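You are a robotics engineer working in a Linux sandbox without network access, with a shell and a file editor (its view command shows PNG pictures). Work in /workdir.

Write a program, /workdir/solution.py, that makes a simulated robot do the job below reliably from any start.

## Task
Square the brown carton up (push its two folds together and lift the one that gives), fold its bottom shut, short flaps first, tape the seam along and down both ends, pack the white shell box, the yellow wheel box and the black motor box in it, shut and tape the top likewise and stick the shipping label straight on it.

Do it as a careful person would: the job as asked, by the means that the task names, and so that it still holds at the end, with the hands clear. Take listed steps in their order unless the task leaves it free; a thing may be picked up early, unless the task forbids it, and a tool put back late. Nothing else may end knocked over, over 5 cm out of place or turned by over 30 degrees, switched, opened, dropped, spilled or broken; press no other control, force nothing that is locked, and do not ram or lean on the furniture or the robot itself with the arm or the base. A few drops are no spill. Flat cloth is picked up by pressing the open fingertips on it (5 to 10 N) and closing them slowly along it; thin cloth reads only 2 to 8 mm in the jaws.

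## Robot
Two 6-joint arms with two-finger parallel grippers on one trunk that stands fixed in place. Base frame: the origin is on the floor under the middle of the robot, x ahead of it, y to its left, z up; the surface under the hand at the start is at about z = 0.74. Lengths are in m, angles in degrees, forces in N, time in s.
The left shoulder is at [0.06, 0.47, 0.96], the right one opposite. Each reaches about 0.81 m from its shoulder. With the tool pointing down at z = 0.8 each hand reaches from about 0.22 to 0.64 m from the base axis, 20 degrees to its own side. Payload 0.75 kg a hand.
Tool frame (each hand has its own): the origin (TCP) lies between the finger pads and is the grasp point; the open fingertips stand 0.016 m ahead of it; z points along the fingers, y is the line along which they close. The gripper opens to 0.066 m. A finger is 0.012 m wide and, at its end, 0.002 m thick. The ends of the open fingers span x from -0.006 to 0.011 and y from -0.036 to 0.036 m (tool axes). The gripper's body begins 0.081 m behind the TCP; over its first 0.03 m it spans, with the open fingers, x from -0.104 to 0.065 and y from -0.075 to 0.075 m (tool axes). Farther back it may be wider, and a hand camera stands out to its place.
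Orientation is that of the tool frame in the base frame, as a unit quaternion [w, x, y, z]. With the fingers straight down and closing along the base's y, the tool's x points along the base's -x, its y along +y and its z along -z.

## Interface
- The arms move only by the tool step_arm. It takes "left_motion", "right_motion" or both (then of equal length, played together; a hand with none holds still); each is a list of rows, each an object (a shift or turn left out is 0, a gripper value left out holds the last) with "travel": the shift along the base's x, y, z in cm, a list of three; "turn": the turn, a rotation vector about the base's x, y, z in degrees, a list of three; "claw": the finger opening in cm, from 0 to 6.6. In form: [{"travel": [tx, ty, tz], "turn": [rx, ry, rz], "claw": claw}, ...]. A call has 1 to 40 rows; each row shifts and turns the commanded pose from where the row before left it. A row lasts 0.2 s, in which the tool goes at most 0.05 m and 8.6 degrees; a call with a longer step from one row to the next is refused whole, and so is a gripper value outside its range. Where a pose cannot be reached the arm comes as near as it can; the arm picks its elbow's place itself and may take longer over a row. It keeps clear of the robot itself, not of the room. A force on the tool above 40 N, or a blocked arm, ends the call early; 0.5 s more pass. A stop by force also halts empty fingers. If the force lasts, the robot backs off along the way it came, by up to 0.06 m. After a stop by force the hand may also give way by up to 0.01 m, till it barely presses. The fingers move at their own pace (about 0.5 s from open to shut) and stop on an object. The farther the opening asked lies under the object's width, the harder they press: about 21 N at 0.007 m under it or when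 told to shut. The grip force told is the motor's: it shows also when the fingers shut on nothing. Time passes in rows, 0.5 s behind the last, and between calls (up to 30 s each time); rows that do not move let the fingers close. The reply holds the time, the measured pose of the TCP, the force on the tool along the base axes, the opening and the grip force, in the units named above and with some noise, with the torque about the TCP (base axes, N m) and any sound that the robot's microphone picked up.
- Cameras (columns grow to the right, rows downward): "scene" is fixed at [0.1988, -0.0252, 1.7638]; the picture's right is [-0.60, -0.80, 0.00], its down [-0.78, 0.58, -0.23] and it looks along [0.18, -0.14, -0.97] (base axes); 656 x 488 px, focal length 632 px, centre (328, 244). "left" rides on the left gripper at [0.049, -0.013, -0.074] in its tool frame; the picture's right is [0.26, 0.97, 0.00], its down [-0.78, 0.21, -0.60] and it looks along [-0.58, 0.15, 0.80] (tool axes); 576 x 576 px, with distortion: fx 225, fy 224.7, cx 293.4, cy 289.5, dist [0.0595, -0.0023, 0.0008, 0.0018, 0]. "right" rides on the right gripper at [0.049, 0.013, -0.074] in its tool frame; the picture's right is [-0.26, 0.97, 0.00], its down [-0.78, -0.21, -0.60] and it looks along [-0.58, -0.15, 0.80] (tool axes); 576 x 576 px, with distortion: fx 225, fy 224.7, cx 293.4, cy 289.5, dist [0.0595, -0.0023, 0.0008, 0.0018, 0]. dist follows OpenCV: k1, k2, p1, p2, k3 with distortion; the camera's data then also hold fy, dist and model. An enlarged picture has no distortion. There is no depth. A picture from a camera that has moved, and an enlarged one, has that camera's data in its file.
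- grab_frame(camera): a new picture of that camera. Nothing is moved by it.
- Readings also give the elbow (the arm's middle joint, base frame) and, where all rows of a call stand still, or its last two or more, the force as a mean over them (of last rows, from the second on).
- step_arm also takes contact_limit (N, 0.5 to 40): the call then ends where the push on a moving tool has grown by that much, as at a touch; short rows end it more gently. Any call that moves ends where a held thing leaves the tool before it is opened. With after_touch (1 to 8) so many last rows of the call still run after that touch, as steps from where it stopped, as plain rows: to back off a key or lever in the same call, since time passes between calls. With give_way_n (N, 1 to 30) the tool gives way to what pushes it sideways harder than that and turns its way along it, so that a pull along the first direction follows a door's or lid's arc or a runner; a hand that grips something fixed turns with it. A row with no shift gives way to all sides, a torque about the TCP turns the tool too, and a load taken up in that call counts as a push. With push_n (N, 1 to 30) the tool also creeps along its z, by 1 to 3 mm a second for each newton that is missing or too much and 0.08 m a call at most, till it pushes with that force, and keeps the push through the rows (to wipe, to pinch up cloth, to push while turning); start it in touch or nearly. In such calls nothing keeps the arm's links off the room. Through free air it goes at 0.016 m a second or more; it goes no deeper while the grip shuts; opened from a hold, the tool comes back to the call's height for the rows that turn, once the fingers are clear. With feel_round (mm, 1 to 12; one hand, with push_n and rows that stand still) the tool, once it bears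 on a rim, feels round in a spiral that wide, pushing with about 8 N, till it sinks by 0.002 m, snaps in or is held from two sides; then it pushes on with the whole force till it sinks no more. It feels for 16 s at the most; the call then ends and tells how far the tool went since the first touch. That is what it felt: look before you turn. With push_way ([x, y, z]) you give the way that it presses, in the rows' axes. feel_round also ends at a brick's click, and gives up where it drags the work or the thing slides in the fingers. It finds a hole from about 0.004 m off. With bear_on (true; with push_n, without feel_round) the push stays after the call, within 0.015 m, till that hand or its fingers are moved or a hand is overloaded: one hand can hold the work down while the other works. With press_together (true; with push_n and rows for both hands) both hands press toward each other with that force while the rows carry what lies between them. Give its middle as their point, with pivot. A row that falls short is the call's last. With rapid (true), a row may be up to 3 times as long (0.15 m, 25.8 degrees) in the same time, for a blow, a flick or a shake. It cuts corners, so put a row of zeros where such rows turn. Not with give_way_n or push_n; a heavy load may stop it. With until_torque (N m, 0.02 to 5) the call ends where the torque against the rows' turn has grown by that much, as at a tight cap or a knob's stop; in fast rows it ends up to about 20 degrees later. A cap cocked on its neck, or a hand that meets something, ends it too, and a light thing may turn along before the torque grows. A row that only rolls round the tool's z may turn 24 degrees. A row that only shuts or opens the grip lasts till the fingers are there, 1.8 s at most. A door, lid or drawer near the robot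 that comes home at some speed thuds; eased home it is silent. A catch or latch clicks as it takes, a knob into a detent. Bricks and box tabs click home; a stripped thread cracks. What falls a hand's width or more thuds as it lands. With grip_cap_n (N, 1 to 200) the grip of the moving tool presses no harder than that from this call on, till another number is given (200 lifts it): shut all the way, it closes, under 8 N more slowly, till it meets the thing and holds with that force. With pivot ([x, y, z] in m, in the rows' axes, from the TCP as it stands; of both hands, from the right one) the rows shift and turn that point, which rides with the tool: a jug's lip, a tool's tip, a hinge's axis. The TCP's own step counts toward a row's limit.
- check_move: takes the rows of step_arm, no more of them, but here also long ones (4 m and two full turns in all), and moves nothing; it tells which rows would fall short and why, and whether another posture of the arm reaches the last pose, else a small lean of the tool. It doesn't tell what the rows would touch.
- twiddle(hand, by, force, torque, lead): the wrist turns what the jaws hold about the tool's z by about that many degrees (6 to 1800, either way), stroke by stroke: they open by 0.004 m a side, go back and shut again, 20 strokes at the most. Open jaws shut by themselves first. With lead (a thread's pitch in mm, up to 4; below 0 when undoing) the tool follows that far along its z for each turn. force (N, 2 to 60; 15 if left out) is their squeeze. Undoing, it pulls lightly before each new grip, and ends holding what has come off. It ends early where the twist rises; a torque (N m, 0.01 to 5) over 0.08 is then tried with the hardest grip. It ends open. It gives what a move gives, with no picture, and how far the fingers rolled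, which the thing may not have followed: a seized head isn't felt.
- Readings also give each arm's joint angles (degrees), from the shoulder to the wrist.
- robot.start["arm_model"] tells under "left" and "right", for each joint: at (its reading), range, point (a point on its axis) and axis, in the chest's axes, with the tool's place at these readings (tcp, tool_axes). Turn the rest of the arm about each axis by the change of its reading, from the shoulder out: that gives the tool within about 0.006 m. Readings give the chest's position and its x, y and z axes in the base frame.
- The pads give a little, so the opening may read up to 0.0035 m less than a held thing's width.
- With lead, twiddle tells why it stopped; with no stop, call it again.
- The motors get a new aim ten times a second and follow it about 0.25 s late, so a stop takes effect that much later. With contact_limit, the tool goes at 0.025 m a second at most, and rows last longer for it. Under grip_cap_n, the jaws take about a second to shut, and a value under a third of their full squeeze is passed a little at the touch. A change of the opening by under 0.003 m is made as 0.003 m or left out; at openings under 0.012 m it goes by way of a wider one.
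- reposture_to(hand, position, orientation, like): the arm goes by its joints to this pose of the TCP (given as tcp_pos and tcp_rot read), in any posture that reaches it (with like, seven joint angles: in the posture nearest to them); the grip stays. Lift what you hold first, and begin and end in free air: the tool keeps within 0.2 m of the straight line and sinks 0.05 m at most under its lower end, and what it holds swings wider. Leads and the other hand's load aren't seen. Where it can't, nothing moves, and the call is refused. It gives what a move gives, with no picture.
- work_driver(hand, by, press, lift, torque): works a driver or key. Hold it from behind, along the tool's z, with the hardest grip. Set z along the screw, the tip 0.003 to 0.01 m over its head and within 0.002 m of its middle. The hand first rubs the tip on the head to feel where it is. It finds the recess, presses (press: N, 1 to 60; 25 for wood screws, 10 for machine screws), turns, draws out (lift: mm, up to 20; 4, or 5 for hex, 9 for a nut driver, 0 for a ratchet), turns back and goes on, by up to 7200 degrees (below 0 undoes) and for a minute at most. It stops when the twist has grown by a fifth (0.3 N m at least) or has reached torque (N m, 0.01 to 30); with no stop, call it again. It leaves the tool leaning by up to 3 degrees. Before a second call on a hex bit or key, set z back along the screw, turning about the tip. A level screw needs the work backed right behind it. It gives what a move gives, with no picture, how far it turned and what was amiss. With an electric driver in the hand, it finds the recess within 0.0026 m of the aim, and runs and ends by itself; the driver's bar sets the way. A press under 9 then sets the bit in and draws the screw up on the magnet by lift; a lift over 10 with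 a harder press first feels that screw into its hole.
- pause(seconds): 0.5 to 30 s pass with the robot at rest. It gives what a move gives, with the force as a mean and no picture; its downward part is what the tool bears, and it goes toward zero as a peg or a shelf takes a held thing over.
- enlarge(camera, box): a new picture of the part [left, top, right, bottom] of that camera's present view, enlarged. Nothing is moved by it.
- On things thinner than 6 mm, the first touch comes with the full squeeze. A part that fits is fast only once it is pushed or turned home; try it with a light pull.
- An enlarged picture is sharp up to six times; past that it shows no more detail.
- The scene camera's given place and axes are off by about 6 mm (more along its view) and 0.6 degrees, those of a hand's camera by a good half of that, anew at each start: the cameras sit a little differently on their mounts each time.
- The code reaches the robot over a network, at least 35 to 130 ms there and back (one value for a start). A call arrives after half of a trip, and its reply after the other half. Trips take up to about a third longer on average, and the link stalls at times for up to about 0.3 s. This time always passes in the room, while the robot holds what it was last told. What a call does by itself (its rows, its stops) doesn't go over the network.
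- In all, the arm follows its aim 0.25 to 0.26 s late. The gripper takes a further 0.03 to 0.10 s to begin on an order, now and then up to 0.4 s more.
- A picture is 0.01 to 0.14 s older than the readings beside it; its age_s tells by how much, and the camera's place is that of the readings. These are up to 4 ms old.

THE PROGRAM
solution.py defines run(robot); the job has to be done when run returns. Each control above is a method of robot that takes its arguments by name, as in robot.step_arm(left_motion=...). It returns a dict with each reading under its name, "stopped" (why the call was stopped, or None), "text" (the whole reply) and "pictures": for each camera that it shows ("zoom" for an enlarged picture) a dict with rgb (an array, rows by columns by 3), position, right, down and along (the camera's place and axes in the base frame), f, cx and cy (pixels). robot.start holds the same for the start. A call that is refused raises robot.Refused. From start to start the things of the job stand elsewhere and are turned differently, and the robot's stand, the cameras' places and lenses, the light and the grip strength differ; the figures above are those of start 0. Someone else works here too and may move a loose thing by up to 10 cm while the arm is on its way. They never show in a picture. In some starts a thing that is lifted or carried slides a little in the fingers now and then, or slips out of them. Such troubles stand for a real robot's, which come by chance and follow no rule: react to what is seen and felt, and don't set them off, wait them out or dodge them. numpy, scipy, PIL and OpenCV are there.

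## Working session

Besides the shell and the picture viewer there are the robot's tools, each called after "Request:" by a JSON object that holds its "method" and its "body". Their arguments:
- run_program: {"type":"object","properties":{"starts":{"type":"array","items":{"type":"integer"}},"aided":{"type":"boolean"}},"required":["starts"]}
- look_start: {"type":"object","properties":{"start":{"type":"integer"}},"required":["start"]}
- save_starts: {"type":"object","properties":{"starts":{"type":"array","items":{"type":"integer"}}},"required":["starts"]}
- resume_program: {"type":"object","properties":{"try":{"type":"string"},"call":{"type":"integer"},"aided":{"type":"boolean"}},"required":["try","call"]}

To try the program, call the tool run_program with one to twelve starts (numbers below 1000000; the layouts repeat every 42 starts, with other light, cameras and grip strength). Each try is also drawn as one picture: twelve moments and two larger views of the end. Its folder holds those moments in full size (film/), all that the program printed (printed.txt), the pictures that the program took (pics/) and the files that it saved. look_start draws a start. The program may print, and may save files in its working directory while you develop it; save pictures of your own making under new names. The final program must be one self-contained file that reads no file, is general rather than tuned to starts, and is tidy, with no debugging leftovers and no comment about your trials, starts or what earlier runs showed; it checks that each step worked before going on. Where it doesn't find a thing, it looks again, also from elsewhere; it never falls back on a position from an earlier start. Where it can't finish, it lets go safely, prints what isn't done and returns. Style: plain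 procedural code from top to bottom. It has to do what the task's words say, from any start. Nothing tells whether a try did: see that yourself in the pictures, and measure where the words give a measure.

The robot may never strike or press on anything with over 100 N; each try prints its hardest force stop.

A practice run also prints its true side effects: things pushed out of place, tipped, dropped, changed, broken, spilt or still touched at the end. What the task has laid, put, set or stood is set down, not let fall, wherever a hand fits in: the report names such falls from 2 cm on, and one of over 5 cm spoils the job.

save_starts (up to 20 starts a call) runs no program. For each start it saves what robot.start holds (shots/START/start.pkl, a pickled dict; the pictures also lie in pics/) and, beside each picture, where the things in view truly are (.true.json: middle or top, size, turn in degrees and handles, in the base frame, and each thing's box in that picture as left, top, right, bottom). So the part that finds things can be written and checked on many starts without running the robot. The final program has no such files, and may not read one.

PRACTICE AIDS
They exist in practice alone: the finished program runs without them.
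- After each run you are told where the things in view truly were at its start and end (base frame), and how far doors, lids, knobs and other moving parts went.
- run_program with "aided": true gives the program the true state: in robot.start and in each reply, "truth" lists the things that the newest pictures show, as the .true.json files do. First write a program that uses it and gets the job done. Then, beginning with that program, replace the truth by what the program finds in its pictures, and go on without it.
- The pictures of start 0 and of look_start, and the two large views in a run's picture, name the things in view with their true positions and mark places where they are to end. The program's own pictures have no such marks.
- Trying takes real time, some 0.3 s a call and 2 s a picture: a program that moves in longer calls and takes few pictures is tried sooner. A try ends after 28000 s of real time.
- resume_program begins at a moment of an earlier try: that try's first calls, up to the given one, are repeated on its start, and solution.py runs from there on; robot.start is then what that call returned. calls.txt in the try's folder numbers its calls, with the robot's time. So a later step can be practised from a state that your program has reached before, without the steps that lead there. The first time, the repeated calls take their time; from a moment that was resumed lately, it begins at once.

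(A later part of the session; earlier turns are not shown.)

```bash
cd /workdir; cat dev/shapes.py dev/find.py dev/flip.py dev/pack.py dev/label.py
```

```text
BOARD = 0.0035
# how far the two short flaps and the two long flaps are folded in
OPEN, CREASED, CAUGHT, SHUT = np.array([[0.0, 0, 0, 0], [57, 57, 0, 0], [85, 85, 35, 35], [90, 90, 90, 90]])
LABEL = np.array([0.09, 0.06, 0.0002])


def carton_from(x, lying, far):
    """A carton's state from its place, its bearing, the angle between its walls and the angles of the flaps at one end."""
    return {"middle": np.array(x[:3]) + lying * 0.075 * sin(x[4]) * UP, "axes": rot(UP, x[3]) @ rot([1, 0, 0], 90 * lying),
            "shear": x[4], "flaps": np.array(x[5:9]), "lying": lying, "far": far}


def carton_numbers(carton):
    """The numbers of a carton that rests on the table."""
    height = BOARD if carton["lying"] else 0.0515 + 0.075 * cos(carton["far"][0])
    return np.r_[carton["middle"][:2], TABLE + height, bearing(carton["axes"][:, 0]), carton["shear"], carton["flaps"]]


def carton_boards(carton):
    ways = np.array([[1.0, 0, 0], heading(carton["shear"])])
    parts = []
    for k, (side, way, width, half, gap) in enumerate(2 * [(0.11 * ways[0], ways[1], 0.15, 0.047, 0.008)]
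                                                      + 2 * [(0.075 * ways[1], -ways[0], 0.22, 0.0512, 0.0055)]):
        out = (-1) ** k * np.array([way[1], -way[0], 0])
        middle = (-1) ** k * side + BOARD / 2 * out
        parts.append((middle, [way, out, UP], (width, BOARD, 2 * half)))
        for end, angle in ((UP, carton["flaps"][k]), (-UP, carton["far"][k])):
            onward, face = cos(angle) * end - sin(angle) * out, cos(angle) * out + sin(angle) * end
            parts.append((middle + half * end + 0.038 * onward, [way, face, onward], (width - gap, BOARD, 0.076)))
    return [solid(carton["middle"] + carton["axes"] @ centre, carton["axes"] @ np.transpose(axes), size) for centre, axes, size in parts]


def carton_shape(carton):
    """The carton's shape from its numbers; those left out stay as they are."""
    numbers, behind = carton_numbers(carton), [corners(thing) for thing in others()]
    return lambda x: wired(carton_boards(carton_from(np.r_[x, numbers[len(x):]], carton["lying"], carton["far"])), behind)


def gun_shape(handle, axes):
    """The gun's handle, and the rings on its roll."""
    edges, bodies = wired([solid(handle + 0.005 * axes[:, 0], axes, (0.1275, 0.0216, 0.026))])
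    circle = np.array([heading(angle) for angle in range(0, 361, 10)])
    rings = [handle + ([0.1295, 0.0265, height] + radius * arc) @ axes.T for radius, height, arc in (
        (0.0546, 0.024, circle), (0.038, 0.024, circle), (0.0367, 0.024, circle), (0.014, 0.0285, circle[::2]),
        (0.0546, -0.024, circle[17:21]))]
    return np.vstack([edges] + [np.stack([ring[:-1], ring[1:]], 1) for ring in rings]), bodies


def solids_of(name, x):
    """The room that a thing takes up, by parts. The feeder's place is that of its label, the gun's that of its handle."""
    origin, axes = np.array(x[:3]), rot(UP, x[3])
    parts = {"feeder": {"feeder": ((0, 0, 0), LABEL), "housing": ((0.0425, 0, -0.0385), (0.108, 0.118, 0.073))},
             "gun": {"gun": ((0, 0, 0), (0.14, 0.024, 0.03)), "roll": ((0.1295, 0.0265, 0), (0.1, 0.1, 0.058))}}
    return {part: solid(origin + axes @ offset, axes, size)
            for part, (offset, size) in parts.get(name, {name: ((0, 0, 0), BOX_SIZES.get(name, LABEL))}).items()}


def shape_of(name):
    """A thing's shape from its place and bearing."""
    if name == "gun":
        return lambda x: gun_shape(np.array(x[:3]), rot(UP, x[3]))
    behind = [corners(board) for board in carton_boards(S["carton"])] if "carton" in S and name != "label" else []
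    return lambda x: wired(solids_of(name, x).values(), behind)


def numbers_of(thing):
    return np.r_[thing["centre"], bearing(thing["axes"][:, 0])]


NEAR, WIDE = [0.004, 0.004, 0.002, 2], [0.009, 0.009, 0.002, 5]  # how far a guess may be off in place and bearing
HEIGHTS = {"feeder": 0.075, "gun": 0.029, "white": 0.034, "yellow": 0.015, "black": 0.018}  # of their middles, on the table
BEARINGS = {"feeder": range(-45, 46, 4), "gun": range(-48, 49, 4), "white": range(-90, 90, 4), "yellow": range(-90, 90, 5),
            "black": range(-90, 90, 6)}
LEFT_PART, RIGHT_PART = (np.array([0.43, 0.13, TABLE]), (0.27, 0.3)), (np.array([0.38, -0.4, TABLE]), (0.2, 0.36))
PLATFORM_PART = np.array([0.02, 0.0, 0.833]), (0.15, 0.25)
SURE = 0.3  # the least match at which a thing counts as seen


def clearest(shape, x, pics):
    return sorted(pics, key=lambda pic: -len(traced(shape, x, [], pic)[0]))[:5]


def locate(shape, centre, span, yaws, pics):
    """Where within that span of the centre a shape matches the pictures best, and how well."""
    guesses = candidates(shape, centre, span, yaws, pics)
    return max((fit(shape, x, NEAR, clearest(shape, x, pics)) for x in guesses), key=lambda found: found[1])


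def refit(shape, guess, pics, spread=WIDE):
    return fit(shape, fit(shape, guess, spread, pics)[0], np.array(spread) * 0.4, pics)


def accept(name, x, quality):
    if quality > SURE:
        S["things"].update(solids_of(name, x))
    return quality > SURE


def find(name, pics):
    """Measures where a thing lies, in the neighbourhood of its last known place; tells whether it is there."""
    shape, guess = shape_of(name), numbers_of(S["things"][name])
    x, quality = refit(shape, guess, pics)
    if quality < SURE + 0.08 or name == "gun":  # the gun's round roll matches at any bearing
        yaws = guess[3] + np.array(BEARINGS.get(name, range(-30, 31, 4)))
        x, quality = max((x, quality), locate(shape, guess[:3], (0.13, 0.13), yaws, pics), key=lambda found: found[1])
    return accept(name, x, quality)


def look_over(target, turn):
    """Pictures of a part of the table, from above and from three sides."""
    hand, side = ("left", 130) if target[1] > -0.1 else ("right", -130)
    rest(*HANDS)
    return [sight("scene")] + [look(target, 0.38, 28, 1.08, **{hand: side + turn + step})[0] for step in (-60, 0, 60)]


def haunts(name):
    """The parts of the scene in which a thing may lie."""
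    if name in BOX_SIZES and "carton" in S:
        floor = [] if S["carton"]["lying"] else [(level(S["carton"]["middle"], FLOOR), (0.08, 0.08))]
        return [LEFT_PART, PLATFORM_PART, RIGHT_PART] + floor
    return [RIGHT_PART if name == "gun" else LEFT_PART]


def search(name, pics=None):
    """Looks for a thing wherever it may lie, and again from elsewhere till it is found."""
    for offset, turn in ((0, 0), (0.14, 30), (-0.14, -30), (0, 60)):
        found = [locate(shape_of(name), centre + HEIGHTS[name] * UP, span, BEARINGS[name],
                        pics or look_over(centre + offset * heading(90), turn)) for centre, span in haunts(name)]
        if accept(name, *max(found, key=lambda one: one[1])):
            return
        pics = None
    raise Trouble(f"the {name}{' box' * (name in BOX_SIZES)} can't be found")


def fit_carton(guess, pics):
    """The carton's state, near a guess of it, that matches the pictures best; and how well it does."""
    shape, spread = carton_shape(guess), np.array([0.018, 0.018, 0.003, 6, 5, *np.where(guess["flaps"] < 89, 7, 2)])
    if guess["shear"] < 10:
        spread[4:] = 1
    x, quality = refit(shape, carton_numbers(guess), clearest(shape, carton_numbers(guess), pics), spread)
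    return carton_from(x, guess["lying"], guess["far"]), quality


def find_carton(guesses, pics, span=(0.12, 0.12)):
    """Measures how the carton stands, which one of the guesses tells roughly, likeliest first; tells whether it was found."""
    doubts = [0] + [0.03] * len(guesses[1:])
    found = [(*fit_carton(guess, pics), doubt) for guess, doubt in zip(guesses, doubts)]
    sure = 0.32 if min(guess["shear"] for guess in guesses) < 10 else 0.255
    for guess, doubt in zip(guesses, doubts):
        if max(quality - doubt for _, quality, doubt in found) < sure + 0.04:
            numbers = carton_numbers(guess)
            x, _ = locate(carton_shape(guess), numbers[:3], span, numbers[3] + np.arange(-42, 43, 3), pics)
            found.append((*fit_carton(carton_from(np.r_[x, numbers[4:]], guess["lying"], guess["far"]), pics), doubt))
    carton, quality, _ = max(found, key=lambda one: one[1] - one[2])
    if quality > sure:
        S["carton"] = carton
    return quality > sure


def look_at_carton(carton, turn, hands=HANDS):
    middle = carton["middle"]
    view = (middle, 0.36, 32, 1.0) if carton["lying"] else (middle + 0.0505 * UP, 0.3, 42, middle[2] + 0.19)
    return look(*view, **{hand: 90 + turn if hand == "left" else -90 - turn for hand in hands})


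def spot_carton(*guesses, hands=HANDS):
    """Looks at the carton, and again from elsewhere; tells whether it was found in one of these states."""
    pics = []
    for turn in (20 * guesses[0]["lying"], 55, -30):
        pics += look_at_carton(guesses[0], turn, hands)
        if len(pics) > 1 and find_carton(guesses, pics):
            return True
    return False


def see_carton(*guesses):
    """The carton, found as it was or in one of these states: where it is expected, or else anywhere."""
    guesses = guesses or [S["carton"]]
    for turn in (0, 40):
        if spot_carton(*guesses) or find_carton(guesses, look_over(guesses[0]["middle"], turn), (0.2, 0.2)):
            return S["carton"]
    raise Trouble("the carton can't be found")


def expected(**changes):
    return {**S["carton"], **changes}


def standing():
    """The middle of the standing carton's rim, and the way that its seam runs."""
    return S["carton"]["middle"] + 0.0505 * UP, S["carton"]["axes"][:, 0]


def tape_contrast(pics):
    """How much more orange than the board beside it the seam looks, at spots along it and down both ends."""
    (rim, seam), bodies = standing(), wired(carton_boards(S["carton"]))[1]
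    spots = [(x, 0.005) for x in (-0.09, -0.045, 0, 0.045, 0.09)] + [(-0.118, -0.021), (0.118, -0.021)]
    crosswise = np.outer([-0.05, -0.009, 0.009, 0.05], rot(UP, S["carton"]["shear"]) @ seam)
    contrast = np.zeros(len(spots))
    for (k, (x, height)), pic in itertools.product(enumerate(spots), pics):
        points = rim + x * seam + height * UP + crosswise
        pixels = np.float32(project(pic, points))[None]
        if cv2.remap(pic["mask"], pixels, None, cv2.INTER_NEAREST).all() and not hidden(pic["position"], points, bodies).any():
            colours = np.log(cv2.remap(cv2.blur(pic["rgb"], (3, 3)), pixels, None, cv2.INTER_LINEAR)[0] + 10.0)
            orange = colours[:, 0] - colours[:, 2]
            contrast[k] = max(contrast[k], orange[1:3].min() - orange[[0, 3]].mean())
    return contrast


def tape_seen():
    """Whether a strip runs along the seam and down both ends."""
    rim, seam = standing()
    pics = [sight(hand) for hand in HANDS]
    for turn in (0, 25):
        travel({hand: viewpoint(hand, rim + 0.11 * out, bearing(out) + turn, 0.24, 48) for hand, out in zip(HANDS, (-seam, seam))},
               rim[2] + 0.12)
        pics += [sight(hand) for hand in HANDS]
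        if tape_contrast(pics).min() > 0.08:
            return True
    return False


def see_gun():
    """Measures how the gun sits in the right hand; tells whether it was seen there."""
    (p, R), (handle, axes) = pose("right"), S["gun"]

    def seated(x):
        turned = from_rotvec(x[3:]) @ axes
        return handle + x[:3] + 0.05 * (axes - turned)[:, 0], turned

    def shape(x):
        return gun_shape(p + R @ seated(x)[0], R @ seated(x)[1])

    pic = sight("right")
    for wider in (1, 2, 3):
        x, quality = refit(shape, np.zeros(6), [pic], wider * np.array([0.004, 0.0015, 0.004, 2, 3, 3]))
        if quality > SURE:
            S["gun"] = seated(x)
            return True
    return False


def clasping(axle, seam, gap=0.0, squeeze=0.0, roll=0.0, lift=0.5):
    """Both hands with the tips of their shut fingers on the carton's end walls, leaning toward the robot by roll."""
    return {hand: pushing(hand, axle + (0.115 + gap) * out, rot(seam, roll) @ leaning(out, 43, across(seam)), lift * UP - squeeze * out)
            for hand, out in zip(HANDS, (-seam, seam))}


def both(*stages):
    return {hand: [stage[hand] for stage in stages] for hand in HANDS}


def clasp(axle, seam, roll=0.0):
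    travel({hand: (*place, 0.0) for hand, place in clasping(axle + 0.02 * UP, seam, 0.03, 0, roll).items()}, 1.02)
    swing(clasping(axle, seam, 0.012, 0, roll))
    follow(both(clasping(axle, seam, 0, 3, roll), clasping(axle, seam, 0, 10, roll)), speed=0.04)


def unclasp(axle, seam):
    follow(both(clasping(axle, seam), clasping(axle, seam, 0.02), clasping(axle + 0.1 * UP, seam, 0.03)))


def lay_over(middle, seam, goal):
    """Lifts the carton and tilts it away from the robot, then rolls it over its lowest edge onto its side."""
    turned = heading(SEAM)
    axle = level(middle - 0.025 * across(seam), TABLE + 0.148)

    def stage(onward, height, lift):
        return clasping(level(goal + onward * across(turned), TABLE + height), turned, 0, 10, 0, lift)

    clasp(axle, seam, 40)
    follow(both(clasping(axle + 0.02 * UP, seam, 0, 10, 32), stage(-0.06, 0.195, 0.5)), speed=0.03, spin=15)
    follow(both(stage(-0.06, 0.178, -1), stage(-0.02, 0.174, -1.5), stage(0.018, 0.16, -1.5), stage(0.025, 0.13, -1), stage(0.022, 0.102, 0)),
           speed=0.03)
    unclasp(level(goal + 0.022 * across(turned), TABLE + 0.104), turned)


FLOOR = TABLE + 0.008  # of the upright carton
BERTHS = {"black": (0.057, 0.03, 14), "yellow": (-0.043, 0.033, 14), "white": (0.0, -0.023, -8)}  # along, aside, lean


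def astride(rim, seam, finger, *stages):
    """Both hands astride the long flaps, with the tip of the outer (1) or inner (-1) finger so far out and up from the crease."""
    ways = {}
    for hand, out, R in (("left", across(seam), slant(bearing(seam), 32)), ("right", -across(seam), slant(bearing(-seam), 30, 180))):
        ways[hand] = [fingertip(rim - 0.025 * seam + (WIDTH + aside) * out + up * UP, R, finger * out, width) for aside, up, width in stages]
    return ways


def spread_flaps(rim, seam, by):
    """Bends both long flaps outward at once, by that many degrees; they spring back halfway."""
    def arc(*angles):
        return astride(rim, seam, -1, *[(0.06 * sin(angle), 0.06 * cos(angle), 0.044) for angle in angles])

    travel({hand: lifted(way[0], 0.035 * UP) for hand, way in arc(-12).items()}, rim[2] + 0.13)
    follow(arc(-12, *np.linspace(0, by, 6)), speed=0.08)
    follow({hand: way + [lifted(way[-1], 0.06 * UP)] for hand, way in arc(0.7 * by, 0.45 * by, 0.3 * by).items()})


def raise_flaps(rim, seam):
    """Brings the long flaps nearly upright again."""
    def ways(*stages):
        return astride(rim, seam, 1, *stages)

    travel({hand: way[0] for hand, way in ways((0.076, 0.09, 0.066)).items()}, rim[2] + 0.13)
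    follow(ways((0.076, 0.033, 0.066), (0.05, 0.043, 0.06), (0.028, 0.054, 0.048), (0.005, 0.06, 0.036)), speed=0.08)
    lead(ways(*[(-0.0105, 0.06, 0.03)] * 3), speed=0.08)
    untrim(*HANDS)
    follow(ways((0.014, 0.062, 0.03), (0.014, 0.12, 0.03)))


def boards(rim, seam, spread):
    """The walls and top flaps of the open carton, thickened outward."""
    parts = []
    for out, half, length, angle in ((seam, LENGTH, 0.15, -3), (-seam, LENGTH, 0.15, -3),
                                     (across(seam), WIDTH, 0.22, spread), (-across(seam), WIDTH, 0.22, spread)):
        wall = np.column_stack([across(out), -out, UP])
        flap = rot(across(out), angle) @ wall
        parts += [solid(rim + half * out + axes @ [0, -0.03, up], axes, (length, 0.0635, height))
                  for axes, up, height in ((wall, -0.05, 0.1), (flap, 0.038, 0.076))]
    return parts


def berths(name, rim, seam):
    """How a box is to land in the carton, either way round; it leans a little, which keeps the hand off the side wall."""
    along, aside, lean = BERTHS[name]
    size = BOX_SIZES[name]
    centre = level(rim + along * seam + aside * across(seam), FLOOR + (size[2] * cos(lean) + size[1] * abs(sin(lean))) / 2)
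    return [solid(centre, rot(seam, lean) @ rot(UP, bearing(seam) + turn), size) for turn in (0, 180)]


PINCH = 0.011  # how much of the label's length the fingers take


def take_label(label):
    """Pinches the end of the label that stands out of the feeder, and peels it off."""
    ahead = label["axes"][:, 0]
    R = pitched(25, ahead)
    p = label["centre"] - (LABEL[0] / 2 - PINCH) * ahead - R @ TIP
    reach("left", p - 0.025 * ahead, R)
    go("left", p, speed=0.05)
    settle("left")
    grip("left", 0.0)
    follow({"left": [(p - back * ahead + up * UP, R) for back, up in ((0.003, 0.012), (0.012, 0.03), (0.025, 0.05), (0.04, 0.07))]},
           speed=0.03)


def lay_label(middle, seam, askew):
    """Lowers the hanging label onto the carton, far end first, and lets go once the other hand holds it down."""
    def at(x, z, pitch):
        R = pitched(pitch, rot(UP, -askew) @ seam)
        return middle + x * seam + z * UP - R @ TIP, R

    travel({"left": at(-0.022, 0.07, 25)}, middle[2] + 0.09)
    lead({"left": [at(-0.022, 0.045, 25), at(-0.028, 0.03, 27), at(-0.033, 0.015, 32), at(-0.035, 0.005, 36)]}, speed=0.03)
    travel({"right": (*dabbing(middle, seam, 0.02, 0, 0.03), 0.0)}, middle[2] + 0.1)
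    follow({"right": [dabbing(middle, seam, 0.02, 0, 0.003), dabbing(middle, seam, 0.02, 0)]}, speed=0.04)
    grip("left", 0.008)
    follow({"left": [at(-0.052, 0.011, 36), at(-0.08, 0.06, 30)]}, speed=0.04)


def dabbing(middle, seam, x, aside, up=0.0):
    """The right hand with its fingertips over the label, or pressing on it."""
    R = slant(bearing(-seam) - 25, 25)
    return pushing("right", middle + x * seam + aside * across(seam) + (up + 0.002) * UP, R, (0 if up else -5) * UP)


def press_label(middle, seam):
    """Presses the label down all over; a stroke would drag the light carton along."""
    spots = [(x, aside) for aside in (0, 0.019, -0.019) for x in np.linspace(0.038, -0.038, 7)]
    travel({"right": (*dabbing(middle, seam, *spots[0], 0.03), 0.0)}, middle[2] + 0.1)
    follow({"right": [dabbing(middle, seam, *spot, up) for spot in spots for up in (0.012, 0.004, 0, 0, 0, 0.012, 0.012)]})
```

```bash
cd /workdir; cat dev/tape.py; cat dev/job.py
```

```text
ROLLER = np.array([0.2354, -0.033, 0.0])  # from the handle's middle, in the gun's axes: along, left and up as it lies
GRIP_YIELD = 9.0  # degrees by which the gun is levered in the jaws per N m
GUN_WEIGHT = 4.5 * UP, np.array([0.115, 0.015, 0.0])


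def gun_hold(handle, along):
    """Where the right hand grips the lying gun, turned a little where its wrist would be at its end."""
    p = level(handle + 0.048 * along, TABLE + 0.023)
    toward = max(bearing(along), bearing(p - SHOULDER["right"]) + 11.5)
    return p, slant(toward + 180, 0)


def gun_arc(p, R, angles):
    """Poses in which the handle is raised while the head stays on the table."""
    return [(p + 0.195 * (sin(angle) * UP + (1 - cos(angle)) * R[:, 0]), R) for angle in angles]


def gun_turning(p, R):
    return level(p + 0.06 * R[:, 0], 1.08)


def holds_gun():
    return S["gripping"]["right"] and opening("right") > 0.017


def take_gun(handle, along):
    """Lifts the gun with a light grip, so that it swings down in the jaws till its butt bears on the hand."""
    p, R = gun_hold(handle, along)
    reach("right", p + 0.05 * UP, R)
    go("right", p, speed=0.08)
    way = gun_arc(p, R, (15, 30, 42, 50, 60))
    if abs(miss("right")[2]) < 0.012 and abs(grip("right", 0.0, grip_cap_n=12) - 0.0235) < 0.005:
        follow({"right": way + [lifted(way[-1], 0.04 * UP)]}, speed=0.08)
        grip("right", 0.0, grip_cap_n=200)
    else:
        grip("right", 0.05)
    if holds_gun():
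        go("right", gun_turning(p, R))
        swing({"right": (gun_turning(p, R), rot(UP, 180) @ R)})
        S["gun"] = np.array([-0.012, 0, -0.03]), rot([0, 1, 0], -46) @ rot([1, 0, 0], 180)
        if holds_gun() and see_gun():
            return True
    return_gun(handle, along)
    return False


def return_gun(handle, along):
    """Lays the gun down, head first, and leaves the hand open above it."""
    p, R = gun_hold(handle, along)
    way = gun_arc(p + 0.002 * UP, R, (60, 50, 42, 30, 15, 0))
    untrim("right")
    for turn in (180, 0):
        if holds_gun():
            swing({"right": (gun_turning(p, R), rot(UP, turn) @ R)})
    if holds_gun():
        follow({"right": [lifted(way[0], 0.04 * UP), way[0], way[1]]}, speed=0.1)
    if holds_gun():
        grip("right", 0.0, grip_cap_n=12)
        follow({"right": way[2:]}, speed=0.06)
    grip("right", 0.045, grip_cap_n=200)
    travel({"right": (p + 0.12 * UP, R)}, 0.88)


def roller_place(rim, seam):
    """Where the gun's roller is: along the seam, beside it and above it."""
    p, R = pose("right")
    handle, axes = S["gun"]
    return (p + R @ (handle + axes @ ROLLER) - rim) @ np.column_stack([seam, across(seam), UP])


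def rolling(rim, seam, x, height, pitch, onward=0, upward=0, aside=0):
    """The pose to aim at, so that the roller stands at a place and pushes along the seam and upward.

    Where that would stretch the arm too far, the gun is slewed a little toward the shoulder.
    """
    handle, axes = S["gun"]
    side, roller = across(seam), handle + axes @ ROLLER
    head, place = -sin(pitch) * seam - cos(pitch) * UP, rim + x * seam + aside * side + height * UP
    R, push = np.column_stack([head, np.cross(head, side), -side]) @ axes.T, onward * seam + upward * UP
    span = np.linalg.norm(place - R @ (roller + HAND_LENGTH * UP) - SHOULDER["right"])
    R = rot(UP, -np.clip(220 * (span - 0.565), 0, 10) * (pitch > 0)) @ R
    roller = R.T @ rot(side, -GRIP_YIELD * np.cross(R @ roller, push) @ side) @ R @ roller
    return exerting("right", place - R @ roller, R, (GUN_WEIGHT[0], handle + axes @ GUN_WEIGHT[1]), (push, roller))


def holding_down(rim, seam, push, lift=0.0):
    """The left hand with its shut fingers on the carton, beside the gun's track."""
    tip = rim - 0.025 * seam + 0.057 * across(seam) + (0.002 + lift) * UP
    return (*pushing("left", tip, slant(bearing(seam) - 60, 56), -push * UP), 0.004)


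def roll(rim, seam, *stages, speed=0.06):
    """Leads the roller through these stages; tells whether tape was heard, as it is at a strip's start and after every 2 cm."""
    S["heard"].discard("rip")
    follow({"right": [rolling(rim, seam, *stage) for stage in stages]}, speed=speed)
    return "rip" in S["heard"]


def pried():
    """How far the gun has levered the jaws apart."""
    return opening("right") - S["snug"]


def steer(rim, seam, height=None):
    """Checks the gun and the strip, and trims the roller onto the seam and to a height."""
    need(holds_gun(), "the gun has slipped")
    need(pried() < 0.003 and see_gun(), "the gun has turned in the jaws")
    need("snap" not in S["heard"], "the strip has torn")
    _, y, z = roller_place(rim, seam)
    S["trim"]["right"] = S["trim"]["right"] - 0.7 * y * across(seam) - (0 if height is None else 0.8 * (z - height)) * UP


def flattest(rim, seam, x, height, pitches):
    """The first of these pitches at which the hand has reach and room."""
    places = [rolling(rim, seam, x, height, pitch) for pitch in pitches]
    return next((pitch for pitch, (p, R) in zip(pitches, places) if ease("right", p, R) > 0.25
                 and room((p, R, S["snug"]), others("gun", "roll")) > 0.012), pitches[-1])


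def press_wall(rim, seam, end, height, pitch):
    """Presses on the far (1) or near (-1) wall, ever harder, and tells how deep the tape was heard to take.

    The roller slides down as it presses, which levers the gun least.
    """
    roll(rim, seam, (0.131 * end, height, pitch))
    loose, depth = pried(), 0
    for push in range(2, 11):
        if roll(rim, seam, (0.125 * end, height - 0.0015 * push, pitch, -push * end, -0.25 * push), speed=0.03):
            depth = -roller_place(rim, seam)[2]
        if depth or pried() > loose + 0.0007:
            break
    roll(rim, seam, (0.131 * end, height - 0.004, pitch))
    return depth


def tape_far_end(rim, seam):
    """Starts the strip low on the far wall, and presses it on again under the rim."""
    swing({"right": rolling(rim, seam, 0.17, 0.0, 20, aside=-0.05)})
    see_gun()
    untrim("right")
    pitch = flattest(rim, seam, 0.14, -0.05, range(50, 33, -4))
    roll(rim, seam, (0.145, -0.04, pitch))
    steer(rim, seam, -0.04)
    for height in (-0.04, -0.036, -0.032):
        roll(rim, seam, (0.137, height, pitch))
        steer(rim, seam, height)
        if press_wall(rim, seam, 1, height, pitch) and "snap" not in S["heard"]:
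            break
        S["heard"].clear()
    else:
        raise Trouble("the tape doesn't take")
    steer(rim, seam)
    press_wall(rim, seam, 1, -0.01, pitch)
    untrim("right")
    roll(rim, seam, (0.128, 0.018, pitch - 4))


def make_way(rim, seam):
    """The left hand leaves the seam and holds the carton beside the gun's track."""
    untrim("left")
    follow({"left": [lifted(S["aim"]["left"], 0.025 * UP), lifted(S["aim"]["left"], 0.04 * UP + 0.06 * across(seam))]})
    follow({"left": [holding_down(rim, seam, 0, 0.03), holding_down(rim, seam, 0, 0.01), holding_down(rim, seam, 11)]}, speed=0.08)


def tape_top(rim, seam):
    """Rolls along the seam, and presses harder wherever the tape isn't heard to run."""
    for x in (0.087, 0.075):
        untrim("right")
        roll(rim, seam, (0.112, 0.026, 30), (x + 0.012, 0.024, 16), (x + 0.008, 0.02, 2))
        steer(rim, seam, 0.019)
        roll(rim, seam, (x + 0.005, 0.014, -2, 0, -7), (x, 0.014, -5, 0, -11))
        if roller_place(rim, seam)[0] < 0.116:
            break
    S["trim"]["right"][2] = 0
    push, heard_at = 11, roller_place(rim, seam)[0]
    for step, x in enumerate(np.arange(0.069, -0.1, -0.012)):
        if step == 3:
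            make_way(rim, seam)
        if step % 3 == 0:
            steer(rim, seam)
        for push in range(push, 21, 3):
            if roll(rim, seam, (x, 0.014, -8, 0, -push)):
                heard_at = roller_place(rim, seam)[0]
            if heard_at - roller_place(rim, seam)[0] < 0.024:
                break
    follow({"left": [holding_down(rim, seam, 17)]})
    steer(rim, seam)
    roll(rim, seam, (-0.11, 0.014, -10, 0, -10), (-0.12, 0.012, -14, 0, -8), speed=0.03)


def tape_near_end(rim, seam):
    """Presses the tape on under the near rim, and then low on the wall; a steep gun slides less, so it is set lower."""
    def pitch_at(height):
        return flattest(rim, seam, -0.13, max(height - 0.012, -0.038), range(-78, -55, 2))

    roll(rim, seam, (-0.126, 0.008, -25, 0, -3), *[(-0.131, -0.004, pitch) for pitch in np.linspace(-35, pitch_at(-0.004), 4)])
    low = max(-0.035, -0.024 - 0.0013 * (pitch_at(-0.024) + 78))
    for height in (-0.002, low, low, low + 0.009, low):
        for _ in range(2):
            steer(rim, seam)
            roll(rim, seam, (-0.133, height, pitch_at(height)))
            S["trim"]["right"][2] -= 0.8 * (roller_place(rim, seam)[2] - height)
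        if press_wall(rim, seam, -1, height, pitch_at(height)) > 0.028:
            break
    pitch = pitch_at(height)
    untrim("right")
    roll(rim, seam, (-0.14, height, pitch + 7), (-0.15, height, -50), (-0.165, height, -35), (-0.18, -0.025, -20))
    see_gun()


def lay_tape(rim, seam):
    """Lays a strip up the far wall, along the seam and down the near wall; tells whether it ran through in one piece.

    The tape takes at about 5 N, bridges up to 5 cm and is cut where the gun is drawn farther away.
    """
    S["heard"].clear()
    S["snug"], whole = opening("right"), True
    try:
        for part in (tape_far_end, tape_top, tape_near_end):
            part(rim, seam)
    except Trouble as why:
        print(f"Taping broken off: {why}.")
        whole = False
    x, _, height = roller_place(rim, seam)
    x += 0.015 * np.sign(x) * (abs(x) > 0.105)
    pitch = np.clip(200 * x, -20, 20)
    untrim("right")
    roll(rim, seam, (x, height, pitch), (x, 0.07, pitch), (0.55 * x, 0.1, 0, 0, 0, -0.12))
    untrim("left")
    shift("left", 0.06 * UP)
    return whole


def get_bearings():
    pics = calibrate()
    rest(*HANDS)
    for hand in HANDS:
        reposture(hand, *REST[hand])
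    pics += [sight(camera) for camera in ("scene", *HANDS)]
    S.update(things={}, home=None, borrowed=False)
    for name in HEIGHTS:
        search(name, pics)
    flat = carton_from([0.39, -0.2, TABLE + BOARD, -85, 2, *OPEN], True, OPEN)
    for turn in (0, 40, -40):
        if find_carton([flat], pics, (0.2, 0.24)):
            return
        pics += look_over(flat["middle"], turn)
    raise Trouble("the carton can't be found")


def move_box(name, goals, height, **options):
    """Takes a box to one of these goals, and again from wherever it is if it isn't seen there."""
    def arrived():
        return np.linalg.norm(S["things"][name]["centre"] - goals[0]["centre"]) < 0.025

    for _ in range(3):
        plan = take_box(name, goals, **options)
        if plan and put_box(*plan, height):
            S["things"][name] = solid(plan[2]["centre"], rot(UP, bearing(plan[2]["axes"][:, 0])), BOX_SIZES[name])
            if find(name, [sight(plan[0])]) and arrived():
                return
        search(name)
        if arrived():
            return
    raise Trouble(f"the {name} box can't be moved")


def parking(name):
    size = BOX_SIZES[name]
    centre = [*PARKING[name], PLATFORM["centre"][2] + (PLATFORM["size"][2] + size[2]) / 2]
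    return [solid(centre, rot(UP, yaw), size) for yaw in (90, -90)]


def clear_table():
    waiting = list(BOX_SIZES)
    while waiting:
        name = need(next((name for name in waiting if plan_move(name, parking(name))), None), "no box can be reached")
        move_box(name, parking(name), 0.96)
        waiting.remove(name)


def sheared(carton, shear):
    """The lying carton with its lowest wall where it is, and the next one at this angle."""
    middle = carton["middle"] + 0.075 * (cos(shear) - cos(carton["shear"])) * carton["axes"][:, 0]
    return {**carton, "middle": level(middle, TABLE + BOARD + 0.075 * sin(shear)), "shear": shear}


def place_flat():
    goal, yaw = place_for_squaring()
    enough = min(0.7, suits_squaring(goal, yaw) - 0.25)
    for _ in range(4):
        middle, along = S["carton"]["middle"], S["carton"]["axes"][:, 0]
        if np.linalg.norm(middle - goal) < 0.03 and suits_squaring(middle, bearing(along)) > enough:
            return
        rest("left")
        drag_flat(middle, along, goal, yaw)
        see_carton(expected(middle=level(goal, middle[2]), axes=rot(UP, yaw - bearing(along)) @ S["carton"]["axes"]))


def square():
    carton = see_carton()
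    for lowest in (2.7, 3.3, 2.1, 2.7, 3.3):
        if carton["shear"] < 10:
            place_flat()
        carton = S["carton"]
        square_up(carton["middle"], carton["axes"][:, 0], max(lowest, carton["shear"] - 1.5))
        carton = see_carton(*[sheared(carton, shear) for shear in (90, 70, 45, 2)])
        if carton["shear"] > 80:
            return
    raise Trouble("the carton doesn't stay square")


def stand(tall, side):
    upright = expected(middle=level(SPOT, TABLE + tall - 0.1265), axes=rot(UP, SEAM), lying=False, shear=86)
    for _ in range(3):
        carton = S["carton"]
        along, _, front = carton["axes"].T
        edge = carton["middle"] + 0.075 * cos(carton["shear"]) * along + (0.075 * sin(carton["shear"]) + 0.0018) * UP + 0.0505 * front
        edge += 0.076 * (cos(carton["flaps"][2]) * front - sin(carton["flaps"][2]) * UP)
        rest("left")
        states = [upright] if stand_up(edge, -front, tall, side) else [upright, carton]
        if not see_carton(*states)["lying"]:
            return
    raise Trouble("the carton can't be stood up")


def with_flaps(*angles):
    return [expected(flaps=np.array(flaps, float)) for flaps in angles]


def shut():
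    """Folds the short flaps in and the long ones over them; tells whether the left hand now holds them all down."""
    loose = min(S["carton"]["flaps"][:2]) < 70
    if loose:
        creased = crease_short_flaps(*standing())
        if min(see_carton(expected(flaps=CREASED if creased else OPEN, shear=90), expected())["flaps"][:2]) < 40:
            spread_flaps(*standing(), 22)
            return False
        if not catch_short_flaps(*standing()):
            return False
    for hand, states in (("right", ([88, 95, 56, 22], [85, 85, 25, 25])), ("left", ([90, 90, 24, 90],))):
        if loose:
            draw_out(hand, *standing())
            if not spot_carton(*with_flaps(*states), hands=[hand]):
                if hand == "right":
                    back_out(*standing(), "left")
                return False
        fold_long_flap(hand, *standing())
    untrim("right")
    shift("right", 0.07 * UP - 0.04 * across(standing()[1]))
    return spot_carton(*with_flaps(SHUT, [90, 90, 90, 45]), hands=["right"]) and min(S["carton"]["flaps"]) > 75


def gun_place():
    return S["things"]["gun"]["centre"], S["things"]["gun"]["axes"][:, 0]


def gun_at(place, distance=0.035, degrees=21):
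    return np.linalg.norm(gun_place()[0] - place[0]) < distance and gun_place()[1] @ place[1] > cos(degrees)


def fetch_gun():
    """Takes the gun where two looks agree that it lies; tells whether the right hand holds it."""
    for _ in range(5):
        place = gun_place()
        p, R = gun_hold(*place)
        travel({"right": (p + 0.12 * UP, R, 0.05)}, 1.05)
        if not find("gun", [sight("right")]):
            break
        if gun_at(place, 0.025, 10):
            if not S["borrowed"] and not (S["home"] and gun_at(S["home"])):
                S["home"] = gun_place()
            S["borrowed"] = True
            if take_gun(*gun_place()):
                return True
    search("gun")
    return False


def put_gun_back():
    """Lays the gun where it lay; where it has slipped on the way, it is taken up again."""
    for again in range(4):
        if again:
            fetch_gun()
        return_gun(*S["home"])
        if find("gun", [sight("right")]) and gun_at(S["home"]):
            S["borrowed"] = False
            return
    raise Trouble("it doesn't stay in the hand")


def tape():
    """Tapes the shut flaps and puts the gun back; tells whether the strip lies as it should."""
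    if not fetch_gun():
        return False
    rim, seam = standing()
    whole = lay_tape(rim, seam)
    S["things"]["tape"] = solid(rim + 0.003 * UP, S["carton"]["axes"], (0.23, 0.04, 0.006))
    try:
        put_gun_back()
    except Trouble as why:
        print(f"The gun isn't put back, as {why}.")
    return whole and spot_carton(*with_flaps(SHUT)) and tape_seen()


def seal():
    for _ in range(4):
        if shut() and tape():
            return
        let_go()
        see_carton(*with_flaps(SHUT, CAUGHT, CREASED, OPEN))
    raise Trouble("the carton doesn't stay shut")


def let_go():
    """Lifts both hands off the work."""
    untrim(*HANDS)
    follow({hand: [(within_reach(hand, p + 0.08 * UP, R), R)] for hand, (p, R) in S["aim"].items()}, speed=0.08)


def turn_over():
    goal = np.array([0.382, -0.118, TABLE + 0.0785])
    del S["things"]["tape"]
    lay_over(*standing(), goal)
    see_carton(expected(middle=goal, axes=rot(UP, SEAM) @ rot([1, 0, 0], 90), flaps=OPEN, far=SHUT, lying=True))
    stand(0.177, 1)


def pack():
    spread_flaps(*standing(), 100)
    see_carton(expected(flaps=np.array([0, 0, -45, -45])))
    for name in ("black", "yellow", "white"):
        rim, seam = standing()
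        move_box(name, berths(name, rim, seam), 1.0, hands=["right"], obstacles=boards(rim, seam, -max(S["carton"]["flaps"][2:])))
        see_carton()
    for _ in range(4):
        long_flaps = S["carton"]["flaps"][2:]
        if min(long_flaps) < -18:
            raise_flaps(*standing())
        elif max(long_flaps) > 0:  # it would block the short flaps
            spread_flaps(*standing(), 20)
        else:
            break
        see_carton(*with_flaps([0, 0, -6, -6], S["carton"]["flaps"]))


def fetch_label(middle):
    for _ in range(4):
        if not find("feeder", look(S["things"]["feeder"]["centre"], 0.22, 30, 1.0, left=180)):
            search("feeder")
            continue
        label = S["things"]["feeder"]
        R = pitched(25, label["axes"][:, 0])
        travel({"left": (label["centre"] - 0.07 * label["axes"][:, 0] + 0.012 * UP - R @ TIP, R, 0.03),
                "right": viewpoint("right", middle, -90, 0.24, 35)})
        if find("feeder", [sight("left")]) and np.linalg.norm(S["things"]["feeder"]["centre"] - label["centre"]) < 0.012:
            return take_label(label)
    raise Trouble("the label can't be taken")


def label_seen(middle):
    return any(find("label", look(middle, 0.24, 42, 0.95, left=side, right=-side)) for side in (110, 60))


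def stick_label():
    for _ in range(3):
        rim, seam = standing()
        middle = rim + 0.042 * across(seam) + 0.0035 * UP
        fetch_label(middle)
        lay_label(middle, seam, 0)
        S["things"]["label"] = solid(middle, S["carton"]["axes"], LABEL)
        if label_seen(middle):
            rest("left")
            press_label(level(S["things"]["label"]["centre"], middle[2]), seam)
            return need(label_seen(middle), "the label has come off")
        see_carton()
    raise Trouble("the label doesn't stay on the carton")


def withdraw():
    """Puts down what is held and takes both hands clear."""
    let_go()
    if S.get("borrowed") and holds_gun():
        return_gun(*S["home"])
    claws(left=0.066, right=0.066)
    rest(*HANDS)


def run(robot):
    steps = [("finding the things", get_bearings), ("making room", clear_table), ("squaring the carton", square),
             ("standing it bottom up", lambda: stand(0.253, -1)), ("shutting and taping the bottom", seal),
             ("turning it over", turn_over), ("packing the boxes", pack), ("shutting and taping the top", seal),
             ("sticking the label on", stick_label)]
    begin(robot)
    try:
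        while steps:
            steps[0][1]()
            steps.pop(0)
    except (Trouble, robot.Refused) as why:
        print(f"Stopped, as {why}. Not done: {', '.join(name for name, _ in steps)}.")
    withdraw()
```

```bash
cd /workdir; cat dev/boxes.py dev/flat.py; cat dev/fake.py
```

```text
BOX_SIZES = {"white": np.array([0.16, 0.05, 0.068]), "yellow": np.array([0.112, 0.032, 0.03]),
             "black": np.array([0.058, 0.042, 0.036])}
PARKING = {"white": (-0.083, 0.0), "yellow": (0.006, 0.045), "black": (0.006, -0.065)}  # on the platform, where both arms reach
GENTLE = 7  # the white box is crushed by a full grip


def holds(box):
    """Ways to take a box by its sides, the plainest first: what each costs, and the tool's place and axes in the box's axes."""
    length, _, height = box["size"]
    depth, off_centre = (0.022, 0.015) if height > 0.05 else (0.016, length / 2 - 0.018)
    found = []
    for tilt, lean, along, roll in itertools.product((0, 8, -8, 16, -16, 24, -24, 35, -35, 46, -46), (0, 10, -10, 18, -18),
                                                     (0, off_centre, -off_centre), (0, 180)):
        R = rot([1, 0, 0], lean) @ slant(0, tilt, roll)
        found.append((abs(tilt) / 100 + abs(lean) / 30 + 0.3 * (along != 0), [along, 0, height / 2 - depth] - R @ TIP, R))
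    return sorted(found, key=lambda hold: hold[0])


def held_at(box, hold):
    return box["centre"] + box["axes"] @ hold[1], box["axes"] @ hold[2]


def jaws_for(box, spare):
    return min(box["size"][1] + spare, 0.066)


def plan_move(name, goals, hands=HANDS, obstacles=()):
    """The hand and hold that suit best for taking a box to one of these goals."""
    box, around = S["things"][name], others(name) + list(obstacles)
    best, most = None, -9.0

    def worth(hand, where, hold, spare, things, gap):
        p, R = held_at(where, hold)
        easy = min(ease(hand, p, R), ease(hand, p + 0.07 * UP, R))
        return easy if easy < 0 else min(easy, room((p, R, jaws_for(box, spare)), things) / gap)

    for hold, hand in itertools.product(holds(box), hands):
        if most >= 1 - hold[0]:
            break
        first = worth(hand, box, hold, 0.024, around, 0.01)
        for goal in goals if first > max(0, most + hold[0]) else []:
            both_ends = min(first, worth(hand, goal, hold, 0.012, around, 0.006))
            if both_ends > max(0, most + hold[0]):
                best, most = (hand, hold, goal), both_ends - hold[0]
    return best


def take_box(name, goals, **options):
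    """Grips and lifts a box; tells the hand, the hold and the goal, or None."""
    for _ in range(4):
        plan = plan_move(name, goals, **options)
        if plan is None:
            return None
        hand, hold, goal = plan
        box = S["things"][name]
        p, R = held_at(box, hold)
        rest(*[other for other in HANDS if other != hand])
        travel({hand: (p + 0.07 * UP, R, jaws_for(box, 0.024))})
        if not find(name, [sight(hand)]):
            return None
        seen = S["things"][name]
        if np.linalg.norm(seen["centre"] - box["centre"]) > 0.015 or seen["axes"][:, 0] @ box["axes"][:, 0] < cos(9):
            continue
        p, R = held_at(seen, hold)
        if not follow({hand: [(p + 0.045 * UP, R), (p, R)]}, contact_limit=20) and abs(miss(hand)[2]) < 0.007:
            settle(hand)
            if abs(grip(hand, 0.0, grip_cap_n=GENTLE) - box["size"][1]) < 0.005:
                shift(hand, 0.03 * UP, speed=0.08)
                return plan
        grip(hand, 0.066)
        shift(hand, 0.08 * UP)
    return None


def put_box(hand, hold, goal, height):
    """Carries the box in the hand to its goal and sets it down; tells whether it was still there."""
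    p, R = held_at(goal, hold)
    width = goal["size"][1]
    travel({hand: (p + 0.06 * UP, R)}, height)
    there = opening(hand) > width - 0.008
    if there:
        go(hand, p - 0.002 * UP, speed=0.07)
    grip(hand, jaws_for(goal, 0.014), grip_cap_n=200)
    shift(hand, 0.06 * UP, speed=0.1)
    return there


TIP = np.array([0.0, 0.0, 0.016])
SPOT, SEAM = np.array([0.368, -0.145, TABLE]), -45  # the place and bearing at which both hands get at the carton best


def tip_of(hand, aside=0.0):
    p, R = pose(hand)
    return p + R @ (TIP + [0, aside, 0])


def pushing(hand, tip, R, push, aside=0.0):
    """The pose to aim at, so that a fingertip stands at a point and exerts a force there."""
    point = TIP + [0, aside, 0]
    return exerting(hand, tip - R @ point, R, (np.asarray(push, float), point))


def drag(*points):
    """Slides the flat carton by a fingertip pressed on it."""
    R = slant(45, 12)
    points = [level(point, TABLE + 0.012) for point in points]
    travel({"right": (points[0] + 0.02 * UP - R @ TIP, R, 0.0)}, 0.88)
    way = [pushing("right", two, R, 2.8 * unit(two - one) - 7 * UP) for one, two in zip(points, points[1:])]
    follow({"right": [pushing("right", points[0], R, -7 * UP)] + way}, speed=0.06)
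    go("right", *pushing("right", points[-1] + 0.03 * UP, R, 0 * UP))


def drag_flat(middle, along, goal, yaw):
    """Pulls the flat carton by its middle, and then swings its right end round."""
    turn = yaw - bearing(along)
    pivot = goal - 0.02 * heading(yaw)
    if np.linalg.norm(level(pivot + 0.02 * along - middle, 0)) > 0.006:
        drag(middle - 0.02 * along, pivot)
    if abs(turn) > 2:
        drag(*[pivot + 0.16 * rot(UP, turn * share) @ along for share in (0, 0.33, 0.67, 1)])


def left_fold(middle, along, shear):
    """Where the left hand stops the carton, a little toward the robot from the middle of the fold."""
    return level(middle - (0.111 + 0.075 * cos(shear)) * along - 0.02 * across(along), TABLE + 0.002)


def suits_squaring(middle, yaw):
    """How well the hands get at a flat carton that lies there, and how free it is to rise: 1 at best."""
    along = heading(yaw)
    fold, things = left_fold(middle, along, 0), others()
    worths = [1.0]
    for hand, out, tip, tilt in (("left", -along, fold - 0.01 * along, 45), ("left", -along, fold - 0.015 * along, 38),
                                 ("left", -along, fold - 0.06 * along + 0.06 * UP, 38),
                                 ("right", along, fold + 0.387 * along + 0.02 * across(along), 38)):
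        R = leaning(out, tilt, -across(along))
        worths += [ease(hand, tip - R @ TIP, R) / 0.6, room((tip - R @ TIP, R, 0.02), things, False) / 0.02]
    ends = np.linspace(-0.107, 0.147, 12)[:, None, None] * across(along)
    sweep = np.linspace(0, 1, 12)[:, None] * np.array([0.372 * along, 0.153 * UP, 0.108 * (UP - along)])[:, None]
    points = (fold - 0.009 * along + ends + sweep.reshape(-1, 3)).reshape(-1, 3)
    return min(*worths, *((distance_to(thing, points).min() + 0.004) / 0.02 for thing in [PLATFORM, *things]))


def place_for_squaring():
    def liking(place):
        (x, y, _), yaw = place
        return -2 * abs(x - 0.375) - abs(y + 0.16) / 2 - abs(yaw + 92) / 100

    places = [(np.array([x, y, TABLE]), yaw) for x in (0.32, 0.335, 0.35, 0.375) for y in np.arange(-0.24, -0.03, 0.015)
              for yaw in (-86, -91, -96)]
    best, most = None, -9.0
    for place in sorted(places, key=liking, reverse=True):
        worth = suits_squaring(*place) + liking(place) if 1 + liking(place) > most else most
        if worth > most:
            best, most = place, worth
    return best


def square_up(middle, along, angle):
    """Pushes the two folds together and lifts the right one over, so far that the carton springs back square."""
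    fold = left_fold(middle, along, angle) - 0.008 * along
    hinge, radius = fold + 0.219 * along + 0.02 * across(along), 0.149
    outer = np.sign(leaning(along, 38, -across(along))[:, 1] @ along) / 2

    def stop(out, push, tilt=38, up=0.0):
        return pushing("left", fold - out * along + up * UP, leaning(-along, tilt, -across(along)), push)

    def catch(tip, push, angle):
        """The outer finger pushes the fold; once the carton has opened, the other one comes down on its top."""
        tilt, width = np.interp(angle, [16, 38, 78, 136], [25, 38, 38, 18]), np.interp(angle, [16, 38], [0.048, 0.02])
        return *pushing("right", tip, leaning(along, tilt, -across(along)), push, outer * width), width

    def arc(angle, inward, downward, out=0.0):
        return catch(hinge + (radius + out) * (cos(angle) * along + sin(angle) * UP), -inward * along - downward * UP, angle)

    def squeeze(stages):
        return follow({"left": [stop(0.003, inward * along - 6 * UP, np.interp(angle, [30, 75], [38, 45]))
                                for angle, inward, _ in stages], "right": [arc(*stage) for stage in stages]}, speed=0.08)

    def fingertip_now():
        return tip_of("right", outer * opening("right"))

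    beside = hinge + 0.176 * along
    travel({"left": (*stop(0.004, 0 * UP, up=0.02), 0.0), "right": catch(beside + 0.02 * UP, 0 * UP, 0)})
    follow({"left": [stop(0.004, -6 * UP)], "right": [catch(beside, -7 * UP, 0)]}, speed=0.06)
    fold[2], hinge[2] = tip_of("left")[2], fingertip_now()[2]
    untrim("right")
    follow({"left": [stop(0.004, -6 * UP)], "right": [arc(angle, 0, 0, 0.022)]})
    settle("right", tolerance=0.0007, tries=3)
    stages = [(3.5, 9, 0), (4.5, 15, 0), (7, 21, 0), (11, 23, 0), (16, 20, 1), (22, 14, 2), (30, 9, 3), (38, 7, 4), (60, 5, 5)]
    if squeeze([(angle, 4, 0), (angle, 8, 0)] + [stage for stage in stages if stage[0] > angle] + [(max(angle, 78), 5, 8)]):
        return
    for _ in range(3):
        sunk = radius - math.hypot(*(fingertip_now() - hinge) @ np.array([along, UP]).T)
        radius -= sunk
        if sunk < 0.004:
            break
        squeeze([(max(angle, 78), 5, 8)])
    if squeeze([(91, 4, 16)]):
        return
    follow({"left": [stop(0.03, 0 * UP, up=0.01), stop(0.06, 0 * UP, up=0.06), stop(0.16, 0 * UP, up=0.13)]})
    follow({"right": [arc(100, 3, 16), arc(112, 2, 13), arc(124, 1, 10), arc(136, 0, 8)]}, speed=0.08)
    pause(15)
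    follow({"right": [arc(angle, 0, 0) for angle in (125, 110, 95, 85)] + [arc(85, 0, 0, 0.04)]}, speed=0.1)


def pitched(pitch, forward):
    """The fingers point forward and down, one above the other."""
    return tool_axes(forward * cos(pitch) - UP * sin(pitch), forward * sin(pitch) + UP * cos(pitch))


def stand_up(edge, back, tall, side):
    """Takes the lying carton by the edge of its upper flap and stands it with that end up and that flap on this side.

    Tells whether it held on.
    """
    askew = rot([0, 1, 0], np.clip(bearing(back) - 15, 0, 30))

    def tipped(pitch, forward=back):
        return pitched(pitch, forward) @ rot(UP, 180) @ askew

    ahead = unit(level(tipped(22)[:, 2], 0))
    travel({"right": (edge - 0.04 * ahead + 0.03 * UP, tipped(30), 0.06)})
    reach("right", edge - 0.03 * ahead + 0.004 * UP, tipped(22))
    pinch = edge + 0.016 * back - 0.002 * UP
    go("right", pinch, speed=0.08)
    if grip("right", 0.0) < 0.0012:
        grip("right", 0.05)
        shift("right", 0.03 * UP - 0.05 * ahead)
        return False
    out = side * across(heading(SEAM))
    end, over = level(SPOT + WIDTH * out, TABLE + tall - 0.016), np.array([0.4, SPOT[1], TABLE + tall + 0.07])
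    untrim("right")
    way = [(pinch + (over - pinch) * [share ** 2, share ** 2, share], tipped(22 + 64 * share)) for share in (0.25, 0.5, 0.75, 1)]
    follow({"right": way + [(level(end, over[2]), tipped(88, out)), (end + 0.02 * UP, tipped(91, out))]}, speed=0.12)
    settle("right")
    go("right", end - 0.003 * UP, speed=0.05)
    held = opening("right") > 0.0012
    grip("right", 0.03)
    shift("right", 0.06 * UP)
    return held
"""Runs the job on an ideal robot with perception stubbed, to catch Python errors. usage: fake.py [failure rate]"""
import sys,pickle,time,random
import numpy as np
src="".join(open('/workdir/dev/%s.py'%p).read() for p in "core kin plan close cal look fit boxes flat shapes find tape flip pack label job".split()) if len(sys.argv)<4 else open(sys.argv[3]).read()
exec(src)
RATE=float(sys.argv[1]) if len(sys.argv)>1 else 0; random.seed(int(sys.argv[2]) if len(sys.argv)>2 else 0)
def bad(k=1): return random.random()<RATE*k
class Fake:
    class Refused(Exception): pass
    def __init__(s):
        s.P={h:(REST[h][0].copy(),REST[h][1].copy()) for h in HANDS}; s.o={h:0.066 for h in HANDS}; s.t=0; s.n=0; s.start=s.reply()
    def reply(s,text="",stopped=None):
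        r={"t":s.t,"stopped":stopped,"text":text}
        for h in HANDS:
            p,R=s.P[h]; x,y,z,w=Rotation.from_matrix(R).as_quat(); q=solve_arm(h,within_reach(h,p,R,0.6),R)
            r.update({h+"_tcp_pos":list(p),h+"_tcp_rot":[w,x,y,z],h+"_ft_force":[0,0,0],h+"_opening":s.o[h],h+"_gripper_force":0,h+"_joint angles":list(np.insert(q,2,0)),h+"_elbow":list(SHOULDER[h]+0.2*UP)})
        s.n+=1; return r
    def step_arm(s,**k):
        for h in HANDS:
            rows=k.get(h+"_motion",[]); assert len(rows)<=40
            for row in rows:
                d=np.array(row.get("travel",[0,0,0]))/100; w=np.array(row.get("turn",[0,0,0.])); assert np.linalg.norm(d)<=0.05 and np.linalg.norm(w)<=8.6
                s.P[h]=(s.P[h][0]+d,from_rotvec(w)@s.P[h][1])
                if "claw" in row:
                    assert 0<=row["claw"]<=6.6001,row
                    s.o[h]=row["claw"]/100
                    if row["claw"]==0:
                        f=sys._getframe(2); n=f.f_code.co_name
                        s.o[h]=0 if bad() else f.f_locals["box"]["size"][1] if n=="take_box" else 0.022 if "gun" in n else 0.003 if n=="stand_up" else 0
        s.t+=0.5+0.2*max(len(k.get(h+"_motion",[])) for h in HANDS)
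        if bad(0.05): return s.reply("stopped","force")
        return s.reply("heard: snap" if bad(0.05) else "heard: rip")
    def pause(s,seconds): s.t+=seconds; return s.reply()
    def reposture_to(s,**k): return s.reply()
def flipped(h): return False
def command_for(hand,p,R,flip=None): return within_reach(hand,p+S["trim"][hand],R,0.598),R
def mark(n): print("%s %d %.0f"%(n,S["robot"].n,S["robot"].t),end=" | ")
def gl(*a): pass
def ints(v,k=1): return ""
def calibrate(): return [{}]
def sight(c): S["robot"].n+=1; return {}
PLACES={"feeder":[.576,.144,.815,3],"gun":[.395,-.581,.77,7],"white":[.557,.019,.774,0],"yellow":[.454,.144,.754,3],"black":[.334,.096,.758,-61]}
def locate(shape,centre,span,yaws,pics):
    f=sys._getframe(1); name=f.f_locals.get("name")
    if name is None: return np.r_[centre,yaws[len(yaws)//2]],0.5
    return (numbers_of(S["things"][name]) if name in S["things"] else np.array(PLACES[name])),0.1 if bad() else 0.5
def refit(shape,guess,pics,spread=None): return np.array(guess,float),0.1 if bad() else 0.5
def clearest(shape,x,pics): return pics
def fit_carton(guess,pics): return guess,0.1 if bad() else 0.5
def tape_contrast(pics): return np.array([0 if bad() else 1])
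def feeder_empty(*a): return not bad()
r=Fake(); t0=time.time()
if "run" in globals(): run(r)
else: begin(r); body()
print("\ncalls",r.n,"t",round(r.t),"cpu",round(time.time()-t0))
```

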